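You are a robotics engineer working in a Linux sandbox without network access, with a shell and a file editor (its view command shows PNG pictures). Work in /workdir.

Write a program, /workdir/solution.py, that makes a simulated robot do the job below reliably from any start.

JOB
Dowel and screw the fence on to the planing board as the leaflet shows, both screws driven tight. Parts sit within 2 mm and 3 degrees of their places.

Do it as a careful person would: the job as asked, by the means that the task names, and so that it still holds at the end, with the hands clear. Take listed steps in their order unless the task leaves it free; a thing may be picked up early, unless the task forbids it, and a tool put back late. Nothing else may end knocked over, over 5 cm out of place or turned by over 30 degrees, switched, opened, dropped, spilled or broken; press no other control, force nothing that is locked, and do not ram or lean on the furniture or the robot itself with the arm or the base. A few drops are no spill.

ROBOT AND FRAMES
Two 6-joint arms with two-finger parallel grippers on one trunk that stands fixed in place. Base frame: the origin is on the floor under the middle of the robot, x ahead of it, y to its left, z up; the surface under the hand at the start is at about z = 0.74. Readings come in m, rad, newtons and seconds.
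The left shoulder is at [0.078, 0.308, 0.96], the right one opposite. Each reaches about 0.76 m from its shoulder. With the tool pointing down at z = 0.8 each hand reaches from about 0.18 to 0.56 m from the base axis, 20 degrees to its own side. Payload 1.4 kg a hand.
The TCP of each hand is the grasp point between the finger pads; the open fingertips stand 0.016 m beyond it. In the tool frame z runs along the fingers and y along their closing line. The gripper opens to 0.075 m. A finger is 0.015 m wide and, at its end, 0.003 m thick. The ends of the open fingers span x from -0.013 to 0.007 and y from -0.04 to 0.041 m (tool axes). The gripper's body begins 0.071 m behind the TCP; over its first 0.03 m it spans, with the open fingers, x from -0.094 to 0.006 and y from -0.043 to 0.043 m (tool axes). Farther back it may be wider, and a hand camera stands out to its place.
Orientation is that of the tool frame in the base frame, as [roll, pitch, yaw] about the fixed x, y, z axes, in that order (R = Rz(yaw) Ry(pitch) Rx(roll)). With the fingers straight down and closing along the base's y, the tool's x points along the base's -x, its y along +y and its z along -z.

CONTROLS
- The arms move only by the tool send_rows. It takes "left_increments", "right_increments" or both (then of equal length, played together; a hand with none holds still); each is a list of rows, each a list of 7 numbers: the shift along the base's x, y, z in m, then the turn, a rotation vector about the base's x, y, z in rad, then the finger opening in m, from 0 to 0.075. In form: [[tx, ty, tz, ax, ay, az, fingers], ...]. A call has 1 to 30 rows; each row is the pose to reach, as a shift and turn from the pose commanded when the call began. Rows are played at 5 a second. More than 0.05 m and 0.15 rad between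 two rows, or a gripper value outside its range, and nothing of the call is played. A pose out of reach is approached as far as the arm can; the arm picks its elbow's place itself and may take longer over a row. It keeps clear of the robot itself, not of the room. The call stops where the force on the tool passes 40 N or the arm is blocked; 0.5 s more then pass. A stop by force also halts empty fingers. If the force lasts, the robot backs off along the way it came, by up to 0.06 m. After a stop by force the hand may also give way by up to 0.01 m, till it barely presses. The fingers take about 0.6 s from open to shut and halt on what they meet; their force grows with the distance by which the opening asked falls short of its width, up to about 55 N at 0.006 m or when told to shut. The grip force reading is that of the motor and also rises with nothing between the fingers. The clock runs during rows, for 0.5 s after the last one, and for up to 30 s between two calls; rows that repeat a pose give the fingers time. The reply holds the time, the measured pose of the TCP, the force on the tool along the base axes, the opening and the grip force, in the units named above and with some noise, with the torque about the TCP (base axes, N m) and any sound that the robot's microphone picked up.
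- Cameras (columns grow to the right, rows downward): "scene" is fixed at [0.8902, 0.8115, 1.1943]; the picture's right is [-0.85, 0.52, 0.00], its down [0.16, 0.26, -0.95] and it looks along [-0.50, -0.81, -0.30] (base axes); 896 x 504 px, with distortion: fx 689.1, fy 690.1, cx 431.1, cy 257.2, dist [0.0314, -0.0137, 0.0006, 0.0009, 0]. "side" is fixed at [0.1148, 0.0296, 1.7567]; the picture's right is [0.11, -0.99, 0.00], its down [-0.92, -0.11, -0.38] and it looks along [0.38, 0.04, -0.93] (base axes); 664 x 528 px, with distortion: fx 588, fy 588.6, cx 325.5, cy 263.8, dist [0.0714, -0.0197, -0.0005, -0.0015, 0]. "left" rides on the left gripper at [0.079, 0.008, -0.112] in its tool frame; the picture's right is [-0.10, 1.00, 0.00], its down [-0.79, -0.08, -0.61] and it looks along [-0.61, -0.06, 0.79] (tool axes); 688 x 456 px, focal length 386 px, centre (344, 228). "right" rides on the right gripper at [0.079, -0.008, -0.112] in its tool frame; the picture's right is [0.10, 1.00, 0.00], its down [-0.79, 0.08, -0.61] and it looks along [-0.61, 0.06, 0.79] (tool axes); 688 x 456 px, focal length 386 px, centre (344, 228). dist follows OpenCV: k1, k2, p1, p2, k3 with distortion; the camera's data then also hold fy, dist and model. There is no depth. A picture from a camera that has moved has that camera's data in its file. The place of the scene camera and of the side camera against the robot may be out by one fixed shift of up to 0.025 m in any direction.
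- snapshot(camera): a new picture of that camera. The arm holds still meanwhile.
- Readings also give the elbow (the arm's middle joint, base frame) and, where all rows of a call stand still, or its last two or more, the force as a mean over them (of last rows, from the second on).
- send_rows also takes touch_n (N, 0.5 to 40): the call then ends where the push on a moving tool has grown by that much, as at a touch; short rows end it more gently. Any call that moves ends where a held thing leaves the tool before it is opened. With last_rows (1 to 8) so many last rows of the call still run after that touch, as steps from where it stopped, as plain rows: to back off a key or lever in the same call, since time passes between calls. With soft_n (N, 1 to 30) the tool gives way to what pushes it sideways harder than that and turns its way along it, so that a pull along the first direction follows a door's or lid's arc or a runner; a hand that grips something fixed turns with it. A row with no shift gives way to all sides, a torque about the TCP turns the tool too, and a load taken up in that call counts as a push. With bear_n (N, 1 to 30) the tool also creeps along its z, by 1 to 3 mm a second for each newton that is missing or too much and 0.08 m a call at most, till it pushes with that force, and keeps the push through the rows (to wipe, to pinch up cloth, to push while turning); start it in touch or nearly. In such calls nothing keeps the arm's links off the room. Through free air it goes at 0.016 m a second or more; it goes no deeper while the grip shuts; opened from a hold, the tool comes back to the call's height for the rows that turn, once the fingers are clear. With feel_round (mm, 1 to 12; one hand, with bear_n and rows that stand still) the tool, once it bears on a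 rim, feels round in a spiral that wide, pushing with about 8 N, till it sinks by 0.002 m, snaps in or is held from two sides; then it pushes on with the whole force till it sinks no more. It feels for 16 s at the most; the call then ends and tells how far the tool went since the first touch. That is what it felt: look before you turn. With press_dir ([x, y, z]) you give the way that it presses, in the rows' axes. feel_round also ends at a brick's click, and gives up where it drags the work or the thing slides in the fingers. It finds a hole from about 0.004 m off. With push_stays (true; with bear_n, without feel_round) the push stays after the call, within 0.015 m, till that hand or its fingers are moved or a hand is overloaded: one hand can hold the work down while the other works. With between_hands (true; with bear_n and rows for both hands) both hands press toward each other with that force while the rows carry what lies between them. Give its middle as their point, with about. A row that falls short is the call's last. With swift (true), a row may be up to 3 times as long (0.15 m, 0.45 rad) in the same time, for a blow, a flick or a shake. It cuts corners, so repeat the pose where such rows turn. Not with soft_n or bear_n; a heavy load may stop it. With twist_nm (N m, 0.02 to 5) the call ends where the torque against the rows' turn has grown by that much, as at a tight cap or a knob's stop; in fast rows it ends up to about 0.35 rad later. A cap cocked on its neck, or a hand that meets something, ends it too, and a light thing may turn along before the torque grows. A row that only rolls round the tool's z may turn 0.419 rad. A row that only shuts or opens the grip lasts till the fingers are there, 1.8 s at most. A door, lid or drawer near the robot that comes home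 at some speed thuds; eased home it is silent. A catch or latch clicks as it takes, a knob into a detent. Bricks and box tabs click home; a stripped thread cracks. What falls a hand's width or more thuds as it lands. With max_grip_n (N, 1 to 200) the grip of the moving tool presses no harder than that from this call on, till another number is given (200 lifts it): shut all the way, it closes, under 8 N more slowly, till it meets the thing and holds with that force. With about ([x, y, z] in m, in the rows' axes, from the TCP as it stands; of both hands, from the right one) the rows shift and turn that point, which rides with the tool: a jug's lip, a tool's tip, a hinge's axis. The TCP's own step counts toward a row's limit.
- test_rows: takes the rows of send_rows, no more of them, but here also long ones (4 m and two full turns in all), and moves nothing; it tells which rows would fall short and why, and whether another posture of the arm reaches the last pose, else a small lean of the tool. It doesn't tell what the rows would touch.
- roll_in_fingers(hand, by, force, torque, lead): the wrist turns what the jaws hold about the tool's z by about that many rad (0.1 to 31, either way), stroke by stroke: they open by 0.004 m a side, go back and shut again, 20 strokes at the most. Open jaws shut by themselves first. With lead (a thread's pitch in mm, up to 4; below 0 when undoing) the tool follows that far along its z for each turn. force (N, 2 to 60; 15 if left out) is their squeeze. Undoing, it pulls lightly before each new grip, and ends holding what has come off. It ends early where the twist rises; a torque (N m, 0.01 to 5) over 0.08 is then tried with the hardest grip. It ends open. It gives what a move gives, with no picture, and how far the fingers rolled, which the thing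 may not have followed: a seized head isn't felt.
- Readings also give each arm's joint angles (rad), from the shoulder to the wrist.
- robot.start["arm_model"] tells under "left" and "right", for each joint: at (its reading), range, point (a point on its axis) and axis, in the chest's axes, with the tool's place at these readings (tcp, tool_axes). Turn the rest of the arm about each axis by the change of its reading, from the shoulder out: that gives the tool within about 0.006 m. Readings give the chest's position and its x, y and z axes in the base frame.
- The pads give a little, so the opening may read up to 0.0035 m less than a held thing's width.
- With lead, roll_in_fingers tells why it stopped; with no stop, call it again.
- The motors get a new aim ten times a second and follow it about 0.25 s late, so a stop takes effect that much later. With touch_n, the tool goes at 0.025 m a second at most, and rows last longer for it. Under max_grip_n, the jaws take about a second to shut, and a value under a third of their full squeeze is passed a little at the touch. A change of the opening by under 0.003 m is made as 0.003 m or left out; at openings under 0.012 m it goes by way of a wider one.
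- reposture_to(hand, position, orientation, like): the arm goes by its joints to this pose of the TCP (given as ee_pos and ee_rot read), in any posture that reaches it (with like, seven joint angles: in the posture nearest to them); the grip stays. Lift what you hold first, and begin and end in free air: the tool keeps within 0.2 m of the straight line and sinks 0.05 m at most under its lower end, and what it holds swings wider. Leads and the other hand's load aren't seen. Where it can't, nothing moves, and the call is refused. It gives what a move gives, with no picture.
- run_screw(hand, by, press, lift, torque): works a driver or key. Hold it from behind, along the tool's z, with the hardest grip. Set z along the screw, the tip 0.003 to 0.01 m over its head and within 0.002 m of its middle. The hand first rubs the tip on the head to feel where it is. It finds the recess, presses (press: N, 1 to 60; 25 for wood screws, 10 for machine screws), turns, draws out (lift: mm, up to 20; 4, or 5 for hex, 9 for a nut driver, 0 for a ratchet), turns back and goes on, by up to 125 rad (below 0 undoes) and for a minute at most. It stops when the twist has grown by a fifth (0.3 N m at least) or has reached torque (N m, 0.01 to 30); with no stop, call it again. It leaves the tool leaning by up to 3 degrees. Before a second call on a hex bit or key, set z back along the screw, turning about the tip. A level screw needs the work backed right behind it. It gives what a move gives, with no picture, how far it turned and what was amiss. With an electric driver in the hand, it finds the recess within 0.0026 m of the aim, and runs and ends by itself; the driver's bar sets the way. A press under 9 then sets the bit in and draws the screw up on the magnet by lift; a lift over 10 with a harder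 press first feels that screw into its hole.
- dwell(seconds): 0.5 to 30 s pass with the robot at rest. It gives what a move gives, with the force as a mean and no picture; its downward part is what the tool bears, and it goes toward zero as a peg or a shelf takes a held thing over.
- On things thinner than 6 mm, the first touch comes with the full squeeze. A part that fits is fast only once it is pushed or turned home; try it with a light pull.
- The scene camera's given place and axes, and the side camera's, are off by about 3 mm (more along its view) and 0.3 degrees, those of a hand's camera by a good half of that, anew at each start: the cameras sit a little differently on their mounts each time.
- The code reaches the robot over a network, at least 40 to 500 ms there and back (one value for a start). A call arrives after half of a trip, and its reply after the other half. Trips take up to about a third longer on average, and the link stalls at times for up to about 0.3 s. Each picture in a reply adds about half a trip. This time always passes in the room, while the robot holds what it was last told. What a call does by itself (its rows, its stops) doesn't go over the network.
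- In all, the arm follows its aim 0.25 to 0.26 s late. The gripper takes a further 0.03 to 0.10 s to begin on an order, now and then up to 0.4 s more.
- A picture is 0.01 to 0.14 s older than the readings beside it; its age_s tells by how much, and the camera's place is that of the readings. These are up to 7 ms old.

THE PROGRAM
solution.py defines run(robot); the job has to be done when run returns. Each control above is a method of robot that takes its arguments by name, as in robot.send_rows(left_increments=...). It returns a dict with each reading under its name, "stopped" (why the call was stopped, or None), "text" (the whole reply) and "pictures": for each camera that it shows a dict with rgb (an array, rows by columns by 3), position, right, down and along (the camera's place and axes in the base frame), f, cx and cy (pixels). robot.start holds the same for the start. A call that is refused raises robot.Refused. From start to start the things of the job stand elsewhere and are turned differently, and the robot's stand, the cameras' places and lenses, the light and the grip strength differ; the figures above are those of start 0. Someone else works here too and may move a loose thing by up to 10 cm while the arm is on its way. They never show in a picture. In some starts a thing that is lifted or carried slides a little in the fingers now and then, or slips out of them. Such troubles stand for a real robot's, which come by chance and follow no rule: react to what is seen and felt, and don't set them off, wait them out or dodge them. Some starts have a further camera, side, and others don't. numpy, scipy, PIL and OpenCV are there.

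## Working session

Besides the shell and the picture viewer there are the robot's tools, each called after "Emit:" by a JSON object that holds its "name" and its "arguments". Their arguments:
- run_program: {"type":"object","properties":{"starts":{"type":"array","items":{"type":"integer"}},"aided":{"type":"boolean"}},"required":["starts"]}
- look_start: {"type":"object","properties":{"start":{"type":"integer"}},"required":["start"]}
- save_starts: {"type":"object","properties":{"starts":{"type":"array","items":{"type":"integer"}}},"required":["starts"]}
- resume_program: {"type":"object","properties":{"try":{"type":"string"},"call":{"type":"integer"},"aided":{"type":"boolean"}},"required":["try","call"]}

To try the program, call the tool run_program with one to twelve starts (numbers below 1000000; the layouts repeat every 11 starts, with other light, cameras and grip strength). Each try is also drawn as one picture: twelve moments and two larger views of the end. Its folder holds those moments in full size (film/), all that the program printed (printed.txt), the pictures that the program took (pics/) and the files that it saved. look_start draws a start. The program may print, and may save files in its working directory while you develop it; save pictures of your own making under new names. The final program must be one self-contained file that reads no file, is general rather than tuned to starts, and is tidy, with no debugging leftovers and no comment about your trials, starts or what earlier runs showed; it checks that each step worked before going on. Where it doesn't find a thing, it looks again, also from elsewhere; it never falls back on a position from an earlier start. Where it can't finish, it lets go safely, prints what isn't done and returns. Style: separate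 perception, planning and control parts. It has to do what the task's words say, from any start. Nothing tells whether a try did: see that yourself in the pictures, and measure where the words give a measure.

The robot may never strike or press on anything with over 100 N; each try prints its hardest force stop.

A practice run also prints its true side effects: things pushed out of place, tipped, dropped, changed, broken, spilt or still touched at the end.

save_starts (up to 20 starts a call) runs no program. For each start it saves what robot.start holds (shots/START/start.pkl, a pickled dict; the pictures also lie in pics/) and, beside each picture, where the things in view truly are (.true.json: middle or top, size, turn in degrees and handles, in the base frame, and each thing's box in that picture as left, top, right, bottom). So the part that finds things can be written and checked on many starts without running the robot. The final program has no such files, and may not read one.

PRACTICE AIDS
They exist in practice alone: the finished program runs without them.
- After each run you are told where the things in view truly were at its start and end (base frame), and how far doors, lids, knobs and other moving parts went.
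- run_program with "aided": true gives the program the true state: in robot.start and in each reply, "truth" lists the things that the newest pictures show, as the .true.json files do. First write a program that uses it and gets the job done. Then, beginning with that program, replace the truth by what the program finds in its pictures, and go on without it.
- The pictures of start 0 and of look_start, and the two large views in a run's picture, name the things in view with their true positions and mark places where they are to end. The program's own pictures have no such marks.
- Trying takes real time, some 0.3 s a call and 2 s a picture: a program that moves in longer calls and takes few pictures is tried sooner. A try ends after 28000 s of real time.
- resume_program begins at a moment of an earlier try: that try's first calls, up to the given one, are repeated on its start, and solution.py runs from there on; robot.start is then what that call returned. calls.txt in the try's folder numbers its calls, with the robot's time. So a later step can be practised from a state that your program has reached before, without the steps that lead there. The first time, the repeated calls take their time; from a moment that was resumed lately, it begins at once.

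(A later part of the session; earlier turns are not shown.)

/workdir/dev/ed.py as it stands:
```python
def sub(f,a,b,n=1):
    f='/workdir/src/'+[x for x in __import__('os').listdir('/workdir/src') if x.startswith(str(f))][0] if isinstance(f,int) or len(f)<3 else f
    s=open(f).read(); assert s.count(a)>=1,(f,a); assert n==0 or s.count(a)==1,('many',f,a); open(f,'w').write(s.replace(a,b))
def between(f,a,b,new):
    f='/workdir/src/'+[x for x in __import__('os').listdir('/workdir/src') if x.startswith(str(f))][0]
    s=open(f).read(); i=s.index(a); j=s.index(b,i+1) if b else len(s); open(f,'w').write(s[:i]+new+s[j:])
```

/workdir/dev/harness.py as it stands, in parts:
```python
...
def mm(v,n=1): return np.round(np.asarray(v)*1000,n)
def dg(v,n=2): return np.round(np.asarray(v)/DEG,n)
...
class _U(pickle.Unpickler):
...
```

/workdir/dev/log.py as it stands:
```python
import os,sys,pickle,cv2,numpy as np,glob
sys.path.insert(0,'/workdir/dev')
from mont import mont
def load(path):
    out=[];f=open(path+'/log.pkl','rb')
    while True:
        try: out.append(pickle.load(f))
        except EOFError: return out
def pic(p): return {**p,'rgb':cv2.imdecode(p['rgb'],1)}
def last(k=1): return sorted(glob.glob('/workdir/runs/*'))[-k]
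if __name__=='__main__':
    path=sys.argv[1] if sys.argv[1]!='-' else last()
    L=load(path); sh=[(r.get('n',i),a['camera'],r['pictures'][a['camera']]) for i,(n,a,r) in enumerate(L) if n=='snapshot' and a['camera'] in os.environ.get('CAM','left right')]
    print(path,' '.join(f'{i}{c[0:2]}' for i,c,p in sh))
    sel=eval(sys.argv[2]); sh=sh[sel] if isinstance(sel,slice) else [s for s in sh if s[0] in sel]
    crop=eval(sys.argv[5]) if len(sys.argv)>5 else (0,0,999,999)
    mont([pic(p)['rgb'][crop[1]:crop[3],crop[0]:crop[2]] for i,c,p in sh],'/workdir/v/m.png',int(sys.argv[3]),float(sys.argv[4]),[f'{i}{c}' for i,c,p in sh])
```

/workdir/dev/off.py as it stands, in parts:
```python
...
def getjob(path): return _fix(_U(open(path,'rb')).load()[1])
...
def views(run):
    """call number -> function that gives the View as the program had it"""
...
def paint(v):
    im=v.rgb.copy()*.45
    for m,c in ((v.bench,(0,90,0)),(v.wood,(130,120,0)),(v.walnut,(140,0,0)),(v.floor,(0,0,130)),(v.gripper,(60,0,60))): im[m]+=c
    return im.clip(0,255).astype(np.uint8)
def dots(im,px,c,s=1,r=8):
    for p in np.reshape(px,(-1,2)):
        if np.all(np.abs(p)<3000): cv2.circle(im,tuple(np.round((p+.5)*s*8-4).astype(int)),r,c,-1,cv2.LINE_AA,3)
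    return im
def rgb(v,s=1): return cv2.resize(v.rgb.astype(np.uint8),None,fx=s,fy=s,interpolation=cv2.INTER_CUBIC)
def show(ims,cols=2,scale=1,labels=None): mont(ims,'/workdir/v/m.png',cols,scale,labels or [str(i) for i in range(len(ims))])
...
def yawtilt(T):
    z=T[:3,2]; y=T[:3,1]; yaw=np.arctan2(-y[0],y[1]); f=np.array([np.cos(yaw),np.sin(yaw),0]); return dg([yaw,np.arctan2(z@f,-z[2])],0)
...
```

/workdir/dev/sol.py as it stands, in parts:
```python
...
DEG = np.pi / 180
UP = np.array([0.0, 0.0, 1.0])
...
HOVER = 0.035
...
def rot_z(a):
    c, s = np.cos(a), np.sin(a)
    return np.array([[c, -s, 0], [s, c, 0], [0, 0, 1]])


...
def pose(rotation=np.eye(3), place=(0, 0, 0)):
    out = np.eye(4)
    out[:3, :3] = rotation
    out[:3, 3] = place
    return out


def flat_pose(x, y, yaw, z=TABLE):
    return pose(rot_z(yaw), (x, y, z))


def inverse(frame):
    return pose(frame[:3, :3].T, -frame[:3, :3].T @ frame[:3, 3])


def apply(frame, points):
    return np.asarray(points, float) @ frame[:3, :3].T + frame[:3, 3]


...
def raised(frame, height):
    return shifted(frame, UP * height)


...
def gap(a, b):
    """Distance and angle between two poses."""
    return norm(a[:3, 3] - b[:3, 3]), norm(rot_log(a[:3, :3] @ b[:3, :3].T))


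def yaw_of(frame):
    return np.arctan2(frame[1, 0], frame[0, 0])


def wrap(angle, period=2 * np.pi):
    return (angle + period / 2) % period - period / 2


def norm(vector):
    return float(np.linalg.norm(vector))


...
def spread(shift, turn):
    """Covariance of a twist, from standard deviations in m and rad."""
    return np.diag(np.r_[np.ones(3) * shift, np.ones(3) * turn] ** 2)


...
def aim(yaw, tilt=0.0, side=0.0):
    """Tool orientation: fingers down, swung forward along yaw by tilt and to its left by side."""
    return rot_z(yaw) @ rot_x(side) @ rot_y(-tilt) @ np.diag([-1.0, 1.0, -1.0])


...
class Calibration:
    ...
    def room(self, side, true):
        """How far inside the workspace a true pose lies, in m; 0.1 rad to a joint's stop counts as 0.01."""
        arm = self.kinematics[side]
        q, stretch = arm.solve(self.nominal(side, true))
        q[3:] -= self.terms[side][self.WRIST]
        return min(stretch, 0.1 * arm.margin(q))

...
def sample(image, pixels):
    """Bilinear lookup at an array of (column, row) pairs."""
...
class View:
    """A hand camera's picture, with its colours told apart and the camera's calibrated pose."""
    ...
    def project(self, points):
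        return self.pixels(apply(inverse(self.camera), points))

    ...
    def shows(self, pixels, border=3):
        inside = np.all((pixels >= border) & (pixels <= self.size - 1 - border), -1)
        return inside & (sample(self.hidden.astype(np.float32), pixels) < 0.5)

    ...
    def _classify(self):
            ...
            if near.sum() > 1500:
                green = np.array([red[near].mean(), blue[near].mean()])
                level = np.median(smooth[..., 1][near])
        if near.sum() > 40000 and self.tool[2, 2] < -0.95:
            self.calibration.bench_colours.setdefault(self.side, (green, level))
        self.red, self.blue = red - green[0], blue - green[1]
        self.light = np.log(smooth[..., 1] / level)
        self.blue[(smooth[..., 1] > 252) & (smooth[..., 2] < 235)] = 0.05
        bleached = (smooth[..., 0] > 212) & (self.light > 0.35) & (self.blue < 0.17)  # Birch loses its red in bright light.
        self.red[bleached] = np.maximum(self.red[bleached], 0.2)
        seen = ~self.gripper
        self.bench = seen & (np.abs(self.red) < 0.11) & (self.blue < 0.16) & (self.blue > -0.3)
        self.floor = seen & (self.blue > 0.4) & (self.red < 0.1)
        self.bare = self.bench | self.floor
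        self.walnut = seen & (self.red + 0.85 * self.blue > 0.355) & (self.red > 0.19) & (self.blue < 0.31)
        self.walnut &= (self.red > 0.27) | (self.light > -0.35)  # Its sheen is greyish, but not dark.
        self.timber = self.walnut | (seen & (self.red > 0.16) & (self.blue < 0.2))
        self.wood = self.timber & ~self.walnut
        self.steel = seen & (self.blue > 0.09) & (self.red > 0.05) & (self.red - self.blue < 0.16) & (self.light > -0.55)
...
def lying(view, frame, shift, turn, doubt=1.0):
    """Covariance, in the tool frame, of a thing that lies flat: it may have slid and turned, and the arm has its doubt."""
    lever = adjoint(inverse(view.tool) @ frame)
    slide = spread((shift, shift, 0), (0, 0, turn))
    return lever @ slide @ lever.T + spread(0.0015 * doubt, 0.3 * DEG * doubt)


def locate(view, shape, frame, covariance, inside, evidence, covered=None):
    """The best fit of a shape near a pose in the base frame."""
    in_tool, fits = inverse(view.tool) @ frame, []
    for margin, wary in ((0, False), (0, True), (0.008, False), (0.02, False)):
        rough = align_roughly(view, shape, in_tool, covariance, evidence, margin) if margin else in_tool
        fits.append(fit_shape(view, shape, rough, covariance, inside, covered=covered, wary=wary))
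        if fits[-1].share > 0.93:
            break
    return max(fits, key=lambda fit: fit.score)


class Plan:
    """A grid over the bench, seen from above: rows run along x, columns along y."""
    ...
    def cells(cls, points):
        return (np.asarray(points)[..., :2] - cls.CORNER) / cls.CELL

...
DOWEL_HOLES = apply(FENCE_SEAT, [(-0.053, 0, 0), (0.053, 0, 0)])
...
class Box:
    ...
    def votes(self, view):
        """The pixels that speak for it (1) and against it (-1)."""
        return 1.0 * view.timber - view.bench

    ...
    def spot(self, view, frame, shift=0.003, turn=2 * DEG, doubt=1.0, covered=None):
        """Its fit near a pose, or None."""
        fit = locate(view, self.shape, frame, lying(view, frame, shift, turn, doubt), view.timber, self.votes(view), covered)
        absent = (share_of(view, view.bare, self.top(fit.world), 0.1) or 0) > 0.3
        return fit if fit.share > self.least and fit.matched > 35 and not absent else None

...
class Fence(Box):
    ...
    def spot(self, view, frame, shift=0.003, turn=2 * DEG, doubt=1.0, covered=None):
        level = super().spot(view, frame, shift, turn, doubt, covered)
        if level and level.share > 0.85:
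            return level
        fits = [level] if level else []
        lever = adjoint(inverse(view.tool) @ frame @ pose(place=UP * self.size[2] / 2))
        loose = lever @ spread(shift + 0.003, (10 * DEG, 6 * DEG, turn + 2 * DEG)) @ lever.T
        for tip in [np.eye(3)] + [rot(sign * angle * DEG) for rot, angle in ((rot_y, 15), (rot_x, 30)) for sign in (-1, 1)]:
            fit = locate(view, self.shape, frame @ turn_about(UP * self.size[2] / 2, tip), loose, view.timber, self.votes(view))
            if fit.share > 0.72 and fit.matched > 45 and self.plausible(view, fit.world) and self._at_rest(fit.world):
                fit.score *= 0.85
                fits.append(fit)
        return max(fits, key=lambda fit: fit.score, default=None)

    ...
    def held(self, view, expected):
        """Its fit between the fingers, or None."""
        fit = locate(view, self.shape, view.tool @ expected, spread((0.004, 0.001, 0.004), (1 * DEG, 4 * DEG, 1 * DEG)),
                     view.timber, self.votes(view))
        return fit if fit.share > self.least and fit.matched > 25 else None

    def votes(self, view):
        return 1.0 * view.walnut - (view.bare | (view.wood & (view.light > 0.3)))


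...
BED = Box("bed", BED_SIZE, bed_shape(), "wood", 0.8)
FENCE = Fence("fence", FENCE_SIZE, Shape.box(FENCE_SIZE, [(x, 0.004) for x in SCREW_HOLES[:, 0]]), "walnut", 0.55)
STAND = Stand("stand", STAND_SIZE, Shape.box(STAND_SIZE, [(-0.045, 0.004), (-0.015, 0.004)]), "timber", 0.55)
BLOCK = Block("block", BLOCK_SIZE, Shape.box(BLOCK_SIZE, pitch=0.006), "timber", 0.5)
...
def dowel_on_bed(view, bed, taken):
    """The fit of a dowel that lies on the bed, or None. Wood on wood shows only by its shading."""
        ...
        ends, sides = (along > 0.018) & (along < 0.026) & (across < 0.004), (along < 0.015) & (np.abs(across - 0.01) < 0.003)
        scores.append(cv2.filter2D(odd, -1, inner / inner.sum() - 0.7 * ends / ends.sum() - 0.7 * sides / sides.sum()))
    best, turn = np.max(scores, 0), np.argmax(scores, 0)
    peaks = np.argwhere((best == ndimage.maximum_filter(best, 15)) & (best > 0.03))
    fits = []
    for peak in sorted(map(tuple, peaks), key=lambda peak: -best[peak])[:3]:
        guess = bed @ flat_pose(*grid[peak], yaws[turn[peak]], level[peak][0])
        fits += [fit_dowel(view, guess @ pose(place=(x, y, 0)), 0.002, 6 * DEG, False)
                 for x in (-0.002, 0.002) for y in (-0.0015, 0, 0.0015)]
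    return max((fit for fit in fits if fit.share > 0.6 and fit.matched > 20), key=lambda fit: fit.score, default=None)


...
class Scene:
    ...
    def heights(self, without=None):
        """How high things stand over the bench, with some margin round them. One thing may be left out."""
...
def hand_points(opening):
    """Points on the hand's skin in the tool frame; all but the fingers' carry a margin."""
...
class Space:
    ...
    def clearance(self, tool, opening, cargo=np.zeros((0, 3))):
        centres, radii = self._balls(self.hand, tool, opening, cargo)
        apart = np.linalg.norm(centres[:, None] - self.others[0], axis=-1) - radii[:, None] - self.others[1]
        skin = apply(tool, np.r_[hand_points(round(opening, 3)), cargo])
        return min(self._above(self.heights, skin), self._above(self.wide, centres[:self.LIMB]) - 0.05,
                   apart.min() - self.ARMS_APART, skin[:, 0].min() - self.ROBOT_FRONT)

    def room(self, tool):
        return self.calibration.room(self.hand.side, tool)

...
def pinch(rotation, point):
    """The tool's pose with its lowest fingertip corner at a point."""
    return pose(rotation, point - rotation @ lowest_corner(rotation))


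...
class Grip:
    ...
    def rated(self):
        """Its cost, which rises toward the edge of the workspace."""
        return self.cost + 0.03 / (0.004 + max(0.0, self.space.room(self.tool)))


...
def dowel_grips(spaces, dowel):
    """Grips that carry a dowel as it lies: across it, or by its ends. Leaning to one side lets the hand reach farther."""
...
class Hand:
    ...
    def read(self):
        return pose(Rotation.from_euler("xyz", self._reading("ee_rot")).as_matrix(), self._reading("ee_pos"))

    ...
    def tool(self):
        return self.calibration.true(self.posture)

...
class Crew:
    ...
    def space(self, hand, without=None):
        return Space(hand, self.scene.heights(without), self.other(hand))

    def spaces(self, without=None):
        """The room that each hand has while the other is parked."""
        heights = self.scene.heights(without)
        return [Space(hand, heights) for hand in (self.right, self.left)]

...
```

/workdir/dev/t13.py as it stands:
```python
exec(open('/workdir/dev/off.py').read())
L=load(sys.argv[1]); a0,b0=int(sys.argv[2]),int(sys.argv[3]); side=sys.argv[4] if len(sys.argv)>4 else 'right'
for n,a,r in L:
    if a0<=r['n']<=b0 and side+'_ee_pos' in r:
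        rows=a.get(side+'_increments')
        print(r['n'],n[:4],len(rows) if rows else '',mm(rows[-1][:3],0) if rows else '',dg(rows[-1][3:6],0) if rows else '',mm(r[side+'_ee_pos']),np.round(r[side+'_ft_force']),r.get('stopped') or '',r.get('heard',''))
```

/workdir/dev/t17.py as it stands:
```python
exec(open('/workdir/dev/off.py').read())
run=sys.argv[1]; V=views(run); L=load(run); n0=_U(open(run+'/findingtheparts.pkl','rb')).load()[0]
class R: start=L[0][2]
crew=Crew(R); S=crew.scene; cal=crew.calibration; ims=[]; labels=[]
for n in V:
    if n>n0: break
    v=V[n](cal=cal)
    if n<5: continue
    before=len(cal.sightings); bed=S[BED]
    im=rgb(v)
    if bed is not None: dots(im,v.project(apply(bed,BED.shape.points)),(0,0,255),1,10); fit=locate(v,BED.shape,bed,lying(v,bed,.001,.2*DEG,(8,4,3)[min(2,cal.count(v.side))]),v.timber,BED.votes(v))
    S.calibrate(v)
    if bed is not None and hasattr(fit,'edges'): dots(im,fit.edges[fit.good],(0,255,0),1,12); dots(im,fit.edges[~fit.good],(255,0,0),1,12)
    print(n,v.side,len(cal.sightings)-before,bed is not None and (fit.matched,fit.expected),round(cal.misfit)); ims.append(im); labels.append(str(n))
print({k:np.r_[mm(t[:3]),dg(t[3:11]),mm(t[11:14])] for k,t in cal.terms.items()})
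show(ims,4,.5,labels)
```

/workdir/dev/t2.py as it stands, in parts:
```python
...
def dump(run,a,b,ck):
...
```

```bash
cd /workdir; python3 dev/t13.py runs/055_start43 133 160 | cut -c1-150; cat > dev/t21.py <<'E'
exec(open('/workdir/dev/off.py').read())
job=getjob('runs/055_start43/dowel1.pkl'); crew=job.crew; S=crew.scene
print([ (mm(d[:3,3]),dg(yaw_of(d))) for d in S.dowels])
d=S.dowels[0]; sp=crew.spaces(d)
for g in itertools.islice(dowel_grips(sp,d),14): print(g.hand.side,round(g.cost,2),round(g.rated(),2),mm(g.space.room(g.tool)),mm(g.opening),yawtilt(g.tool),dg(np.arcsin(g.tool[2,1]),0),mm(apply(inverse(d),g.tool[:3,3])))
V=views('runs/055_start43'); print([n for n in V if 130<n<175])
show([rgb(V[n]()) for n in (134,153)],2,1)
E
python3 dev/t21.py
```

```text
133 send 17 [285. 204. -33.] [ 60.   7. -80.] [710.6 -66.3 809.5] [-2. -1.  0.]  
135 send 5 [  3.  -4. -26.] [-0.  0.  2.] [712.5 -65.8 783.3] [-4. -0.  0.]  
136 send 2 [ 0.  3. -5.] [ 0. -1.  0.] [711.5 -62.4 777. ] [-9. -2.  2.]  
137 send 5 [ 1. -3. -9.] [ 0.  0. -1.] [715.3 -65.2 775.6] [-7. -1.  3.]  
138 send 5 [-22.  -8. -35.] [-3.  7. -0.] [714.5 -64.8 774.2] [3. 0. 3.]  
139 send 4 [0. 0. 0.] [0. 0. 0.] [714.5 -64.8 774.2] [3. 0. 4.]  
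140 send 5 [24. 11. 46.] [ 4. -8.  1.] [715.6 -63.6 778.4] [ 6.  2. -1.]  
141 send 5 [-1. -1. 37.] [-0.  0.  0.] [713.8 -66.2 808.3] [ 6.  1. -2.]  
142 send 19 [-403. -312.  176.] [-57.   1.  79.] [ 312.2 -376.4  988.3] [ 0. -1.  1.]  
143 send    [ 312.2 -376.2  988.3] [ 1. -0.  1.]  
145 send    [ 312.1 -376.2  988.3] [0. 1. 0.]  
147 send    [ 312.  -376.3  988.3] [ 1. -0.  0.]  
148 send 14 [259. 274. -59.] [  5. -17.  21.] [ 569.3 -105.4  932.4] [-3. -1. -1.]  
150 send 7 [-146.  -22.   30.] [-8. 19.  4.] [ 425.1 -124.5  959.3] [-1.  0. -0.]  
152 send 15 [ 288.   57. -158.] [ 10. -57.  63.] [709.6 -65.3 805.3] [-3. -1.  2.]  
154 send 4 [  2.  -3. -24.] [-0. -1.  0.] [713.5 -69.5 782.4] [-7. -2.  0.]  
155 send 2 [-0.  0. -7.] [-0.  0.  0.] [714.4 -69.4 775.7] [-3. -1.  1.]  
156 send 1 [-3. -0.  1.] [ 0.  1. -0.] [712.5 -70.  774.6] [ 4.  1. -1.]  
157 send 5 [  1.   5. -11.] [-1. -1.  1.] [713.7 -66.5 773.2] [-2. -1.  2.]  
158 send 5 [-25. -11. -35.] [-2.  8. -1.] [712.1 -67.9 770.7] [-2.  0.  4.]  
159 send 4 [0. 0. 0.] [0. 0. 0.] [710.5 -69.7 771.6] [-1. -1.  0.] stopped in row 2 (right hand): the held thing left the tool; the commanded pose is 
160 send 6 [ 1. -0. 59.] [ 0. -0.  0.] [706.5 -71.1 815.1] [-6. -2.  0.]  
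[(array([716.4, -76.4, 744. ]), np.float64(-89.8))]
right 7.31 9.25 11.5 20.0 [-100.  -29.] 34.0 [-3.4 -9.8 14.9]
[134, 144, 146, 149, 151, 153, 163, 165, 168, 170, 172, 174]
```

View /workdir/v/m.png

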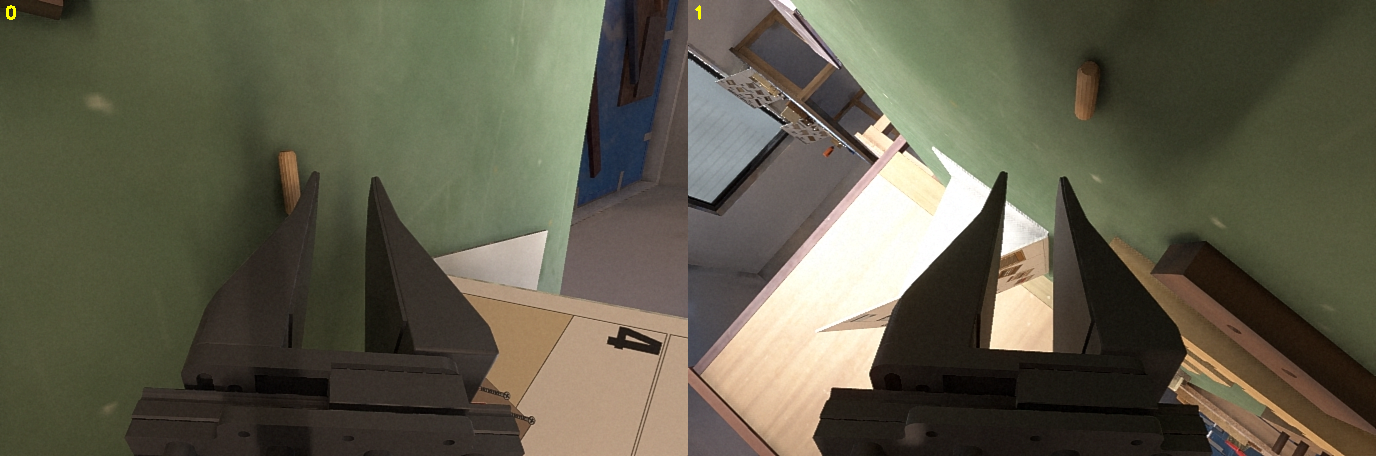

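```bash
cd /workdir; cat > dev/t21.py <<'E'
exec(open('/workdir/dev/off.py').read())
job=getjob('runs/055_start43/dowel1.pkl'); crew=job.crew; S=crew.scene
for d in (S.dowels[0],flat_pose(.719,-.066,81*DEG,.744)):
  S.dowels=[d]; sp=crew.spaces(d)[0]
  for skew in (0,-10,10,20,30):
    row=[]
    for tilt in (35,40,45,49,52):
        R=aim(wrap(yaw_of(d)+90*DEG,np.pi)+skew*DEG,tilt*DEG); T=pinch(R,d[:3,3]-UP*.004)
        row.append(f"{tilt}: {mm(min(sp.room(T),sp.room(raised(T,HOVER))),0):.0f}/{mm(sp.clearance(T,.046),0):.0f}")
    print(skew,*row,sep='   ')
H=S.heights(); im=cv2.cvtColor((np.clip(H/.05,0,1)*255).astype(np.uint8),cv2.COLOR_GRAY2RGB)
T=pinch(aim(0,45*DEG),d[:3,3]-UP*.004)
for p in apply(T,hand_points(.046)):
    c=np.round(Plan.cells(p)).astype(int); im[c[0],c[1]]=(255,0,0) if p[2]<.77 else (0,160,255)
show([cv2.resize(im[::-1,::-1],None,fx=2,fy=2,interpolation=0)],1,1)
E
python3 dev/t21.py; sed -n 1,20p src/10_arm.py
```

```text
0   35: -55/1   40: -35/1   45: -16/-2   49: -1/-12   52: 9/-20
-10   35: -63/1   40: -44/1   45: -26/1   49: -13/1   52: -3/0
10   35: -51/1   40: -30/1   45: -10/-6   49: 6/-16   52: 16/-24
20   35: -50/1   40: -28/1   45: -8/0   49: 7/-11   52: 18/-19
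30   35: -52/1   40: -31/1   45: -11/1   49: 4/1   52: 15/-4
0   35: -69/-11   40: -50/-11   45: -32/-11   49: -18/-11   52: -9/-12
-10   35: -79/-11   40: -63/-11   45: -47/-11   49: -35/-11   52: -26/-18
10   35: -61/-11   40: -41/-11   45: -22/-11   49: -7/-11   52: 3/-14
20   35: -57/-11   40: -36/-11   45: -15/-11   49: -0/-16   52: 10/-24
30   35: -55/-11   40: -34/-11   45: -14/-11   49: 2/-11   52: 12/-19

# =============================================================================
# The arm's model: kinematics, and what separates the true pose from the reading
# =============================================================================

# The hand in the tool frame. A finger is given slice by slice: z, thickness, far x. Its near side is flat.
FINGER = np.array([[0.0175, 0.0014, 0.003], [0.0160, 0.0028, -0.002], [-0.009, 0.006, -0.026],
                   [-0.034, 0.017, -0.052], [-0.052, 0.024, -0.072], [-0.070, 0.025, -0.094]])
FINGER_NEAR = 0.0065
FINGERTIP = np.array([FINGER_NEAR, 0.0, 0.016])
FINGER_END = np.array([0.004, 0.0, 0.0175])
PALM = -0.060
CAMERA = np.array([0.079, 0.0, -0.112])


class Kinematics:
    """Closed-form kinematics. Joints: base, shoulder, elbow, wrist pitch, wrist yaw, roll."""

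    TOOL = np.array([[0.0, 0, 1], [0, 1, 0], [-1, 0, 0]])
    MASSES = (1.5, 1.0, 0.5, 1.0)
```

View /workdir/v/m.png

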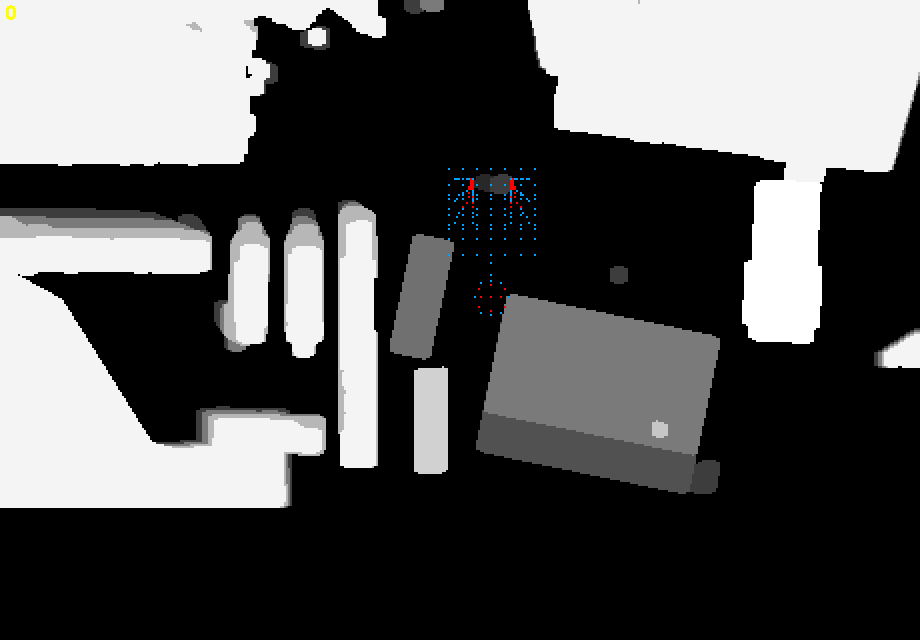

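```bash
cd /workdir; cat > dev/t22.py <<'E'
exec(open('/workdir/dev/off.py').read())
run='runs/055_start42'; V=views(run); ims=[]
S=getjob(run+'/thefence.pkl').crew.scene
print([n for n in V if n>210], mm(S[FENCE][:3,3]),dg(yaw_of(S[FENCE])))
for n in (265,267,279):
    v=V[n](); f=S[FENCE]; im=rgb(v); dots(im,v.project(apply(f,FENCE.shape.points)),(0,0,255),1,8)
    fit=locate(v,FENCE.shape,f,lying(v,f,.003,2*DEG),v.timber,FENCE.votes(v)); print(n,v.side,fit.matched,fit.expected,yawtilt(v.tool),mm(fit.world[:3,3]))
    if hasattr(fit,'edges'): dots(im,fit.edges[fit.good],(0,255,0),1,10); dots(im,fit.edges[~fit.good],(255,0,0),1,10)
    ims+=[im,paint(v)]
show(ims,2,.75)
E
python3 dev/t22.py
```

```text
[215, 227, 229, 231, 233, 236, 238, 241, 243, 245, 248, 250, 253, 265, 267, 269, 271, 274, 276, 279, 281, 283, 286, 288, 291] [775.2  85.7 740. ] -19.23
265 left 143 148 [-31.  35.] [775.   87.7 740.6]
267 left 46 125 [-20.  52.] [775.2  86.2 743. ]
279 left 32 125 [-19.  52.] [772.   84.7 744.1]
```

View /workdir/v/m.png

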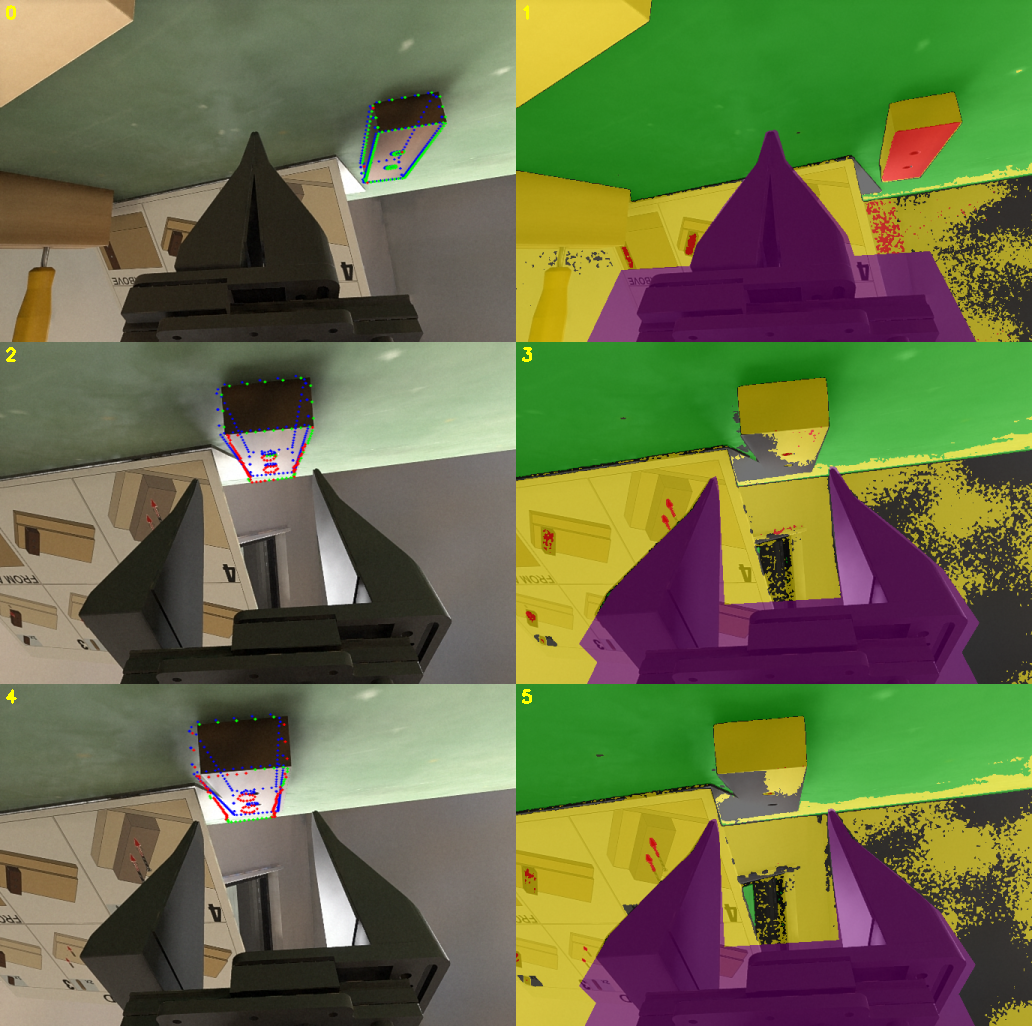

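```bash
cd /workdir; cat > /tmp/e.py <<'E'
exec(open('/workdir/dev/ed.py').read())
sub(20,'''        bleached = (smooth[..., 0] > 212) & (self.light > 0.35) & (self.blue < 0.17)  # Birch loses its red in bright light.
''','''        bleached = (smooth[..., 0] > np.maximum(212, smooth[..., 1] - 1)) & (self.light > 0.35) & (self.blue < 0.17)
''')
sub(20,'''        self.red[bleached] = np.maximum(self.red[bleached], 0.2)
''','''        self.red[bleached] = np.maximum(self.red[bleached], 0.2)  # Birch loses its red in bright light.
''')
E
python3 /tmp/e.py; cat > dev/t12.py <<'E'
exec(open('/workdir/dev/off.py').read())
variants={'timber':lambda v:v.timber,'notbare':lambda v:~v.bare}
rows=[]
rng=np.random.default_rng(0)
for run in sorted(glob.glob('/workdir/runs/055_start*'))+['/workdir/runs/052_start22']:
    V=views(run); S=getjob(run+'/findingtheparts.pkl').crew.scene; cal=S.calibration
    late=getjob(run+'/thefence.pkl'); n0=_U(open(run+'/thefence.pkl','rb')).load()[0]
    for n in V:
        if n<5: continue
        if n<=34: things=[(FENCE,S[FENCE]),(STAND,S[STAND]),(BED,S[BED]),(BLOCK,S[BLOCK])]
        elif n>n0 and late.crew.scene[FENCE] is not None: things=[(FENCE,late.crew.scene[FENCE]),(STAND,S[STAND])]
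        else: continue
        v=V[n](cal=cal)
        if n>34 and v.side=='right': continue
        for box,f in things:
            if f is None or v.shows(v.project(apply(f,box.shape.points))).mean()<.6: continue
            f=f@flat_pose(*rng.normal(0,.002,2),rng.normal(0,1*DEG),0); row=[]; W=[]
            for k,m in variants.items():
                fit=locate(v,box.shape,f,lying(v,f,.003,2*DEG),m(v),box.votes(v)); row.append((fit.share,fit.matched)); W.append(fit.world)
            rows.append((box.name,n>34,row,gap(*W)[0]))
for name in ('fence','stand','bed','block'):
    for late in (False,True):
        R=np.array([r for b,l,r,g in rows if b==name and l==late]); G=np.array([g for b,l,r,g in rows if b==name and l==late and r[0][0]>.6])
        if len(R): print(name,late,len(R),*[f"| {k} {R[:,i,0].mean():.3f} {np.mean(R[:,i,0]>.55):.2f} {np.mean(R[:,i,0]>.85):.2f} {R[:,i,1].mean():.0f}" for i,k in enumerate(variants)],mm(np.percentile(G,[50,90,99])))
run='runs/055_start42'; V=views(run); f=getjob(run+'/thefence.pkl').crew.scene[FENCE]
for n in (267,279,291):
    v=V[n]()
    for k,m in variants.items():
        fit=locate(v,FENCE.shape,f,lying(v,f,.003,2*DEG),m(v),FENCE.votes(v)); print(n,k,fit.matched,fit.expected,mm(fit.world[:3,3]))
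E
time python3 dev/t12.py
```

```text
fence False 94 | timber 0.926 0.98 0.95 128 | notbare 0.951 1.00 0.99 131 [0.  0.1 0.3]
fence True 117 | timber 0.744 0.77 0.67 100 | notbare 0.750 0.77 0.68 101 [0.  0.4 2. ]
stand False 71 | timber 0.939 1.00 0.92 100 | notbare 0.942 1.00 0.94 101 [0.  0.1 0.2]
stand True 94 | timber 0.837 0.84 0.81 102 | notbare 0.841 0.84 0.81 103 [0.  0.1 0.3]
bed False 64 | timber 0.973 1.00 0.98 245 | notbare 0.975 1.00 0.98 245 [0.  0.  0.3]
block False 45 | timber 0.777 0.93 0.29 74 | notbare 0.789 0.98 0.31 75 [0.1 0.4 1. ]
267 timber 39 125 [776.   87.1 740.8]
267 notbare 105 125 [776.2  87.7 740.7]
279 timber 24 125 [776.4  88.1 740.7]
279 notbare 98 125 [776.9  88.9 740.9]
291 timber 25 125 [777.1  88.  741.2]
291 notbare 99 125 [777.5  88.5 741.4]
real	1m2.402s
user	1m1.610s
sys	0m0.835s
```

```bash
cd /workdir; cat > dev/t23.py <<'E'
exec(open('/workdir/dev/off.py').read())
import re
data=[]
for run in sorted(glob.glob('/workdir/runs/05[125]_start*')):
    V=views(run); L={r['n']:r for n,a,r in load(run)}
    lines=open(run+'/notes.txt').read().split('\n')
    ns=[int(l.split()[0]) for l in lines if ' on bed ' in l]
    for n in V:
        T=L[n].get('truth',[]); bed=[t for t in T if 'bed' in t['name']]
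        if n<20 or not bed: continue
        f=flat_pose(*bed[0]['centre'][:2],wrap((bed[0]['yaw']-90)*DEG,np.pi))
        loose=[apply(inverse(f),t['centre']) for t in T if 'dowel' in t['name']]
        loose=[p for p in loose if abs(p[0])<.095 and abs(p[1])<.13 and p[1]>-.075 and p[2]<.032]
        if n in ns or (n<34 and n%3==0):
            v=V[n](); fit=BED.spot(v,f,.005,2*DEG,3)
            if fit is None or norm(v.camera[:3,3]-f[:3,3])>.36: continue
            for k in ('linear',): v.__dict__[k]=v.__dict__[k].astype(np.float16)
            data.append((run[-11:],n,loose,fit.world))
print(len(data),sum(bool(d[2]) for d in data))
pickle.dump(data,open('/workdir/dev/onbed.pkl','wb'))
E
time python3 dev/t23.py
```

```text
76 62
real	0m14.924s
user	0m13.246s
sys	0m0.903s
```

```bash
cd /workdir; cat > /tmp/e.py <<'E'
exec(open('/workdir/dev/ed.py').read())
sub(20,'def locate(view, shape, frame, covariance, inside, evidence, covered=None):','def locate(view, shape, frame, covariance, evidence, covered=None):')
sub(20,'rough, covariance, inside, covered=covered','rough, covariance, ~view.bare, covered=covered')
sub(22,'doubt), view.timber, self.votes(view), covered)','doubt), self.votes(view), covered)')
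sub(22,'loose, view.timber, self.votes(view))','loose, self.votes(view))')
sub(22,'''        fit = locate(view, self.shape, view.tool @ expected, spread((0.004, 0.001, 0.004), (1 * DEG, 4 * DEG, 1 * DEG)),
                     view.timber, self.votes(view))
''','''        slide = spread((0.004, 0.001, 0.004), (1 * DEG, 4 * DEG, 1 * DEG))
        fit = locate(view, self.shape, view.tool @ expected, slide, self.votes(view))
''')
E
python3 /tmp/e.py; sed -i 's/,v.timber,BED.votes/,BED.votes/' dev/t17.py; cat > dev/t24.py <<'E'
exec(open('/workdir/dev/off.py').read())
data=pickle.load(open('dev/onbed.pkl','rb')); VV={}
ims=[];labels=[]
for run,n,loose,bed in data:
    if run not in VV: VV={run:views('runs/'+run)}
    v=VV[run][n](); fit=dowel_on_bed(v,bed,DOWEL_HOLES)
    p=None if fit is None else apply(inverse(bed),fit.world[:3,3])
    ok=fit is not None and loose and norm((p-loose[0])[:2])<.006
    tag='ok' if ok else 'FALSE' if fit is not None else 'MISS' if loose else 'none'
    print(run[:3]+run[-2:],n,tag,'' if fit is None else f'{fit.share:.2f} {fit.matched} {getattr(fit,"contrast",0):.3f}',end=' | ')
    if tag in('FALSE','MISS') or len(sys.argv)>1 and len(ims)<int(sys.argv[1]):
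        c=np.round(v.project(fit.world[:3,3] if fit else apply(bed,loose[0]))).astype(int).clip((100,70),(587,385)); im=rgb(v)
        if fit: dots(im,fit.edges[fit.good],(0,255,0),1,5)
        ims.append(im[c[1]-70:c[1]+70,c[0]-100:c[0]+100]); labels.append(tag)
if ims: show(ims,5,1.3,labels)
E
python3 dev/t24.py 8
```

```text
05111 55 ok 0.67 24 0.000 | 05111 176 FALSE 0.69 25 0.000 | 05114 51 ok 0.83 30 0.000 | 05114 138 ok 0.72 26 0.000 | 05117 24 none  | Traceback (most recent call last):
  File "/workdir/dev/t24.py", line 12, in <module>
    c=np.round(v.project(fit.world[:3,3] if fit else apply(bed,loose[0]))).astype(int).clip((100,70),(587,385)); im=rgb(v)
                                                               ~~~~~^^^
IndexError: list index out of range
```

View /workdir/v/m.png

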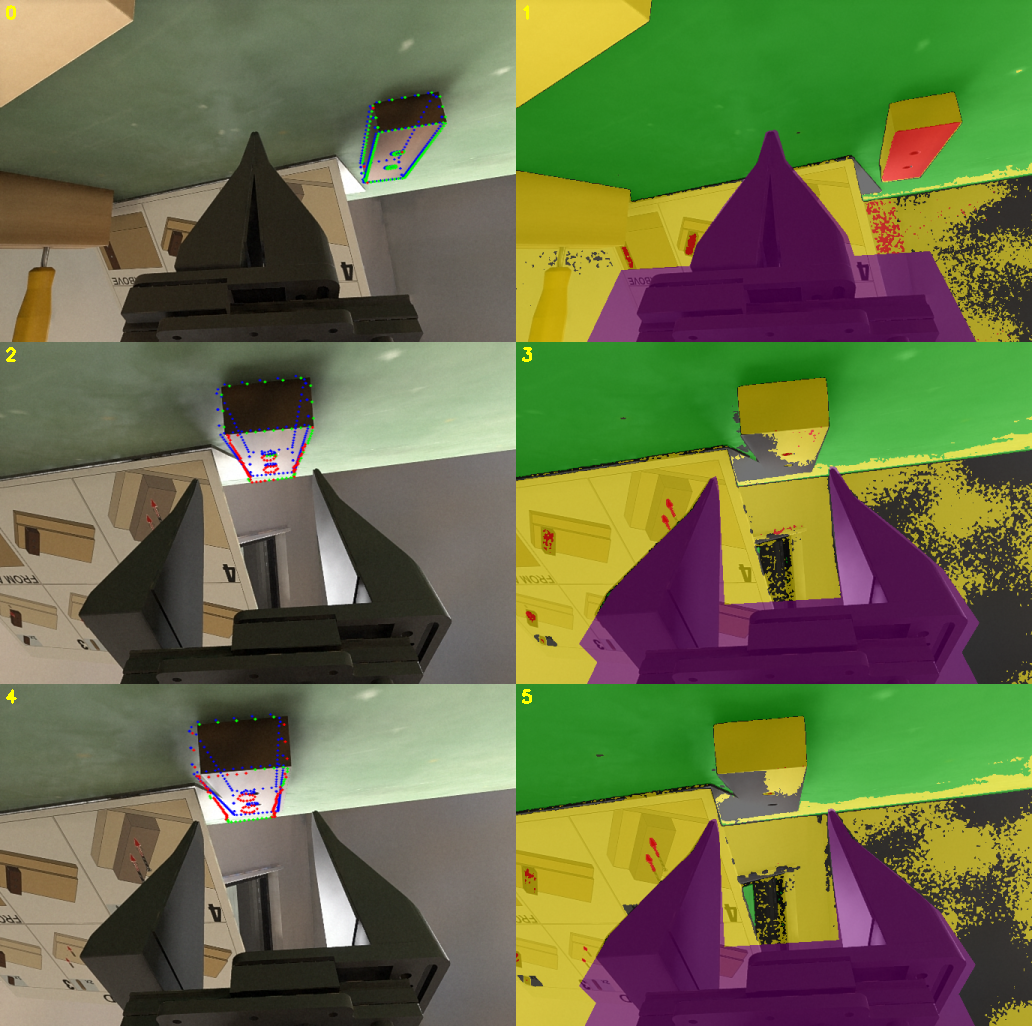

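```bash
cd /workdir; sed -i "s/if tag in('FALSE','MISS') or len/if tag in('FALSE','MISS') or tag=='ok' and len/" dev/t24.py; cat > /tmp/e.py <<'E'
exec(open('/workdir/dev/ed.py').read())
sub(22,'''                 for x in (-0.002, 0.002) for y in (-0.0015, 0, 0.0015)]
''','''                 for x in (-0.002, 0.002) for y in (-0.0015, 0, 0.0015)]
        for fit in fits[-6:]: fit.contrast = best[peak]
''')
E
python3 /tmp/e.py; python3 dev/t24.py 10
```

```text
05111 55 ok 0.67 24 0.145 | 05111 176 FALSE 0.69 25 0.110 | 05114 51 ok 0.83 30 0.160 | 05114 138 ok 0.72 26 0.135 | 05117 24 none  | 05117 52 ok 0.83 30 0.153 | 05117 162 FALSE 0.81 29 0.143 | 05117 199 FALSE 0.69 25 0.151 | 05117 236 FALSE 0.72 26 0.146 | 05117 277 ok 0.69 25 0.154 | 05117 315 FALSE 0.67 24 0.143 | 05120 50 FALSE 0.69 25 0.126 | 05120 150 FALSE 0.67 24 0.119 | 05120 190 FALSE 0.67 24 0.132 | 05120 227 ok 0.89 32 0.128 | 05120 267 FALSE 0.78 28 0.134 | 05121 33 none  | 05121 50 ok 0.61 22 0.164 | 05121 169 MISS  | 05124 52 ok 0.69 25 0.146 | 05124 163 ok 0.72 26 0.133 | 05124 262 FALSE 0.83 30 0.137 | 05222 59 ok 0.86 31 0.177 | 05222 175 ok 0.67 24 0.132 | 05223 52 ok 0.83 30 0.145 | 05223 160 ok 0.83 30 0.123 | 05225 51 ok 0.69 25 0.158 | 05225 140 ok 0.69 25 0.127 | 05226 57 ok 0.64 23 0.143 | 05226 153 ok 0.75 27 0.154 | 05227 51 ok 0.64 23 0.114 | 05227 147 FALSE 0.78 28 0.110 | 05228 21 FALSE 0.67 24 0.078 | 05228 30 none  | 05228 54 ok 0.72 26 0.146 | 05228 151 ok 0.72 26 0.137 | 05229 56 FALSE 0.64 23 0.153 | 05229 141 FALSE 0.69 25 0.134 | 05230 50 ok 0.78 28 0.159 | 05230 140 ok 0.75 27 0.156 | 05231 53 FALSE 0.69 25 0.133 | 05231 250 ok 0.75 27 0.150 | 05232 21 FALSE 0.67 24 0.098 | 05232 49 ok 0.69 25 0.154 | 05232 147 ok 0.75 27 0.149 | 05235 51 ok 0.72 26 0.137 | 05235 140 ok 0.78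 28 0.133 | 05536 50 ok 0.72 26 0.139 | 05536 140 ok 0.69 25 0.139 | 05536 187 FALSE 0.68 21 0.094 | 05536 240 FALSE 0.61 22 0.088 | 05537 50 ok 0.64 23 0.152 | 05537 143 ok 0.67 24 0.150 | 05538 50 ok 0.86 31 0.147 | 05538 149 FALSE 0.81 29 0.127 | 05539 24 FALSE 0.64 23 0.086 | 05539 53 ok 0.69 25 0.147 | 05539 157 FALSE 0.86 31 0.149 | 05540 51 ok 0.61 22 0.143 | 05540 162 ok 0.69 25 0.147 | 05541 53 ok 0.81 29 0.147 | 05541 157 ok 0.67 24 0.143 | 05542 52 FALSE 0.69 25 0.143 | 05542 136 ok 0.81 29 0.128 | 05543 21 none  | 05543 49 ok 0.81 29 0.158 | 05544 53 ok 0.81 29 0.163 | 05544 145 ok 0.67 24 0.155 | 05545 51 FALSE 0.67 24 0.156 | 05545 140 ok 0.75 27 0.136 | 05546 33 none  | 05546 50 ok 0.89 32 0.149 | 05546 162 FALSE 0.67 24 0.132 | 05546 205 FALSE 0.67 22 0.087 | 05546 227 FALSE 0.64 23 0.077 | 05546 249 none  | 
```

View /workdir/v/m.png

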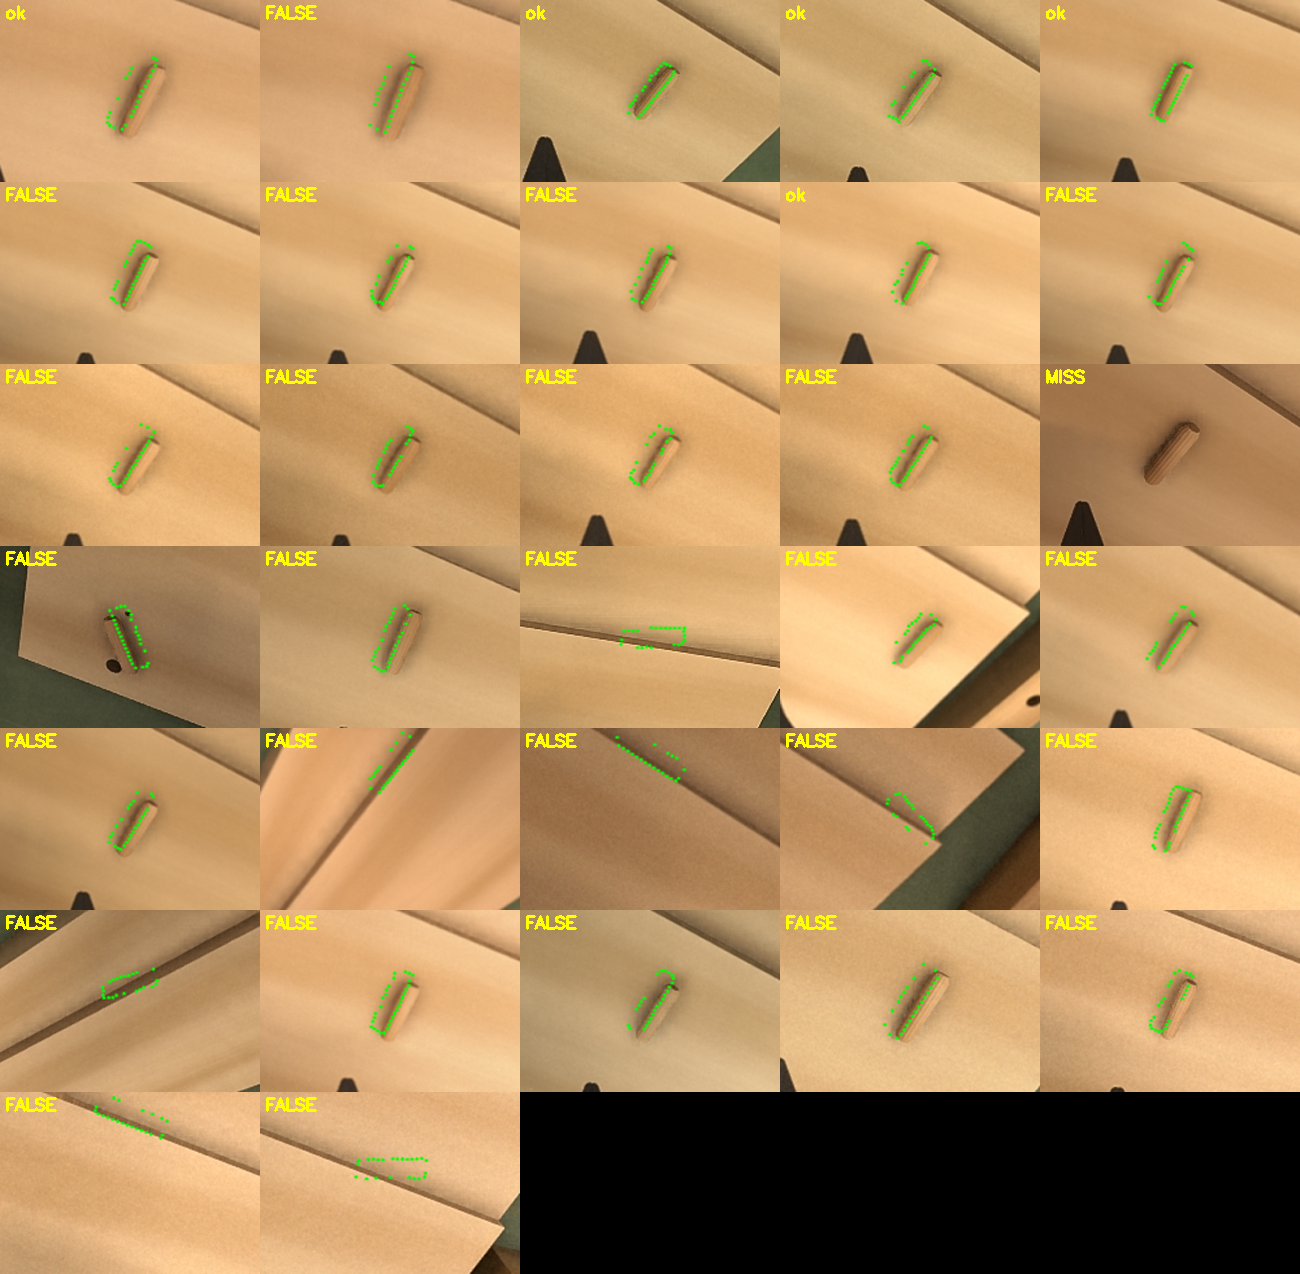

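```bash
cd /workdir; cat > dev/t25.py <<'E'
exec(open('/workdir/dev/off.py').read())
data=pickle.load(open('dev/onbed.pkl','rb')); VV={}; out=[]
for run,n,loose,bed in data:
    if run not in VV: VV={run:views('runs/'+run)}; L={r['n']:r for k,a,r in load('runs/'+run)}
    v=VV[run][n](); T=L[n]['truth']; b=[t for t in T if 'bed' in t['name']][0]; f=flat_pose(*b['centre'][:2],wrap((b['yaw']-90)*DEG,np.pi))
    true=None
    for t in T:
        if 'dowel' in t['name'] and loose and np.allclose(apply(inverse(f),t['centre']),loose[0]): true=bed@flat_pose(*loose[0][:2],(t['yaw']+90)*DEG-yaw_of(f),loose[0][2]); tt=t
    for k in ('linear','red','blue','light','steel','green','walnut','wood','floor'): del v.__dict__[k]
    v.rgb=v.rgb.astype(np.uint8); v.calibration=None
    out.append((run,n,v.__dict__,bed,true))
print(tt)
pickle.dump(out,open('/tmp/onbed2.pkl','wb'))
E
python3 dev/t25.py; cat > dev/t26.py <<'E'
exec(open('/workdir/dev/off.py').read())
D=[]
for run,n,d,bed,true in pickle.load(open('/tmp/onbed2.pkl','rb')):
    v=View.__new__(View); v.__dict__=d; v.rgb=v.rgb.astype(np.float32); D.append((run,n,v,bed,true))
ims=[]
for run,n,v,bed,true in D:
    if true is None: continue
    g=np.stack(np.mgrid[-50:51,-36:37],-1)*.0005
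    if (v.camera[:3,3]-true[:3,3])@true[:3,0]<0: true=true@pose(rot_z(np.pi))
    im=sample(v.rgb,v.project(apply(true,np.dstack([g,0*g[...,0]])))).astype(np.uint8); im=cv2.resize(im,None,fx=1.5,fy=1.5)
    cv2.rectangle(im,(int(28.5*1.5),int(20.5*1.5)),(int(44.5*1.5),int(80.5*1.5)),(0,0,255),1); ims.append(im)
show(ims,12,1,['']*len(ims))
E
python3 dev/t26.py
```

```text
{'name': 'wooden dowel', 'centre': [0.454, -0.035, 0.768], 'size': [0.008, 0.008, 0.03], 'yaw': 92.0, 'tilt': 90, 'foot_top_z': [0.764, 0.772]}
```

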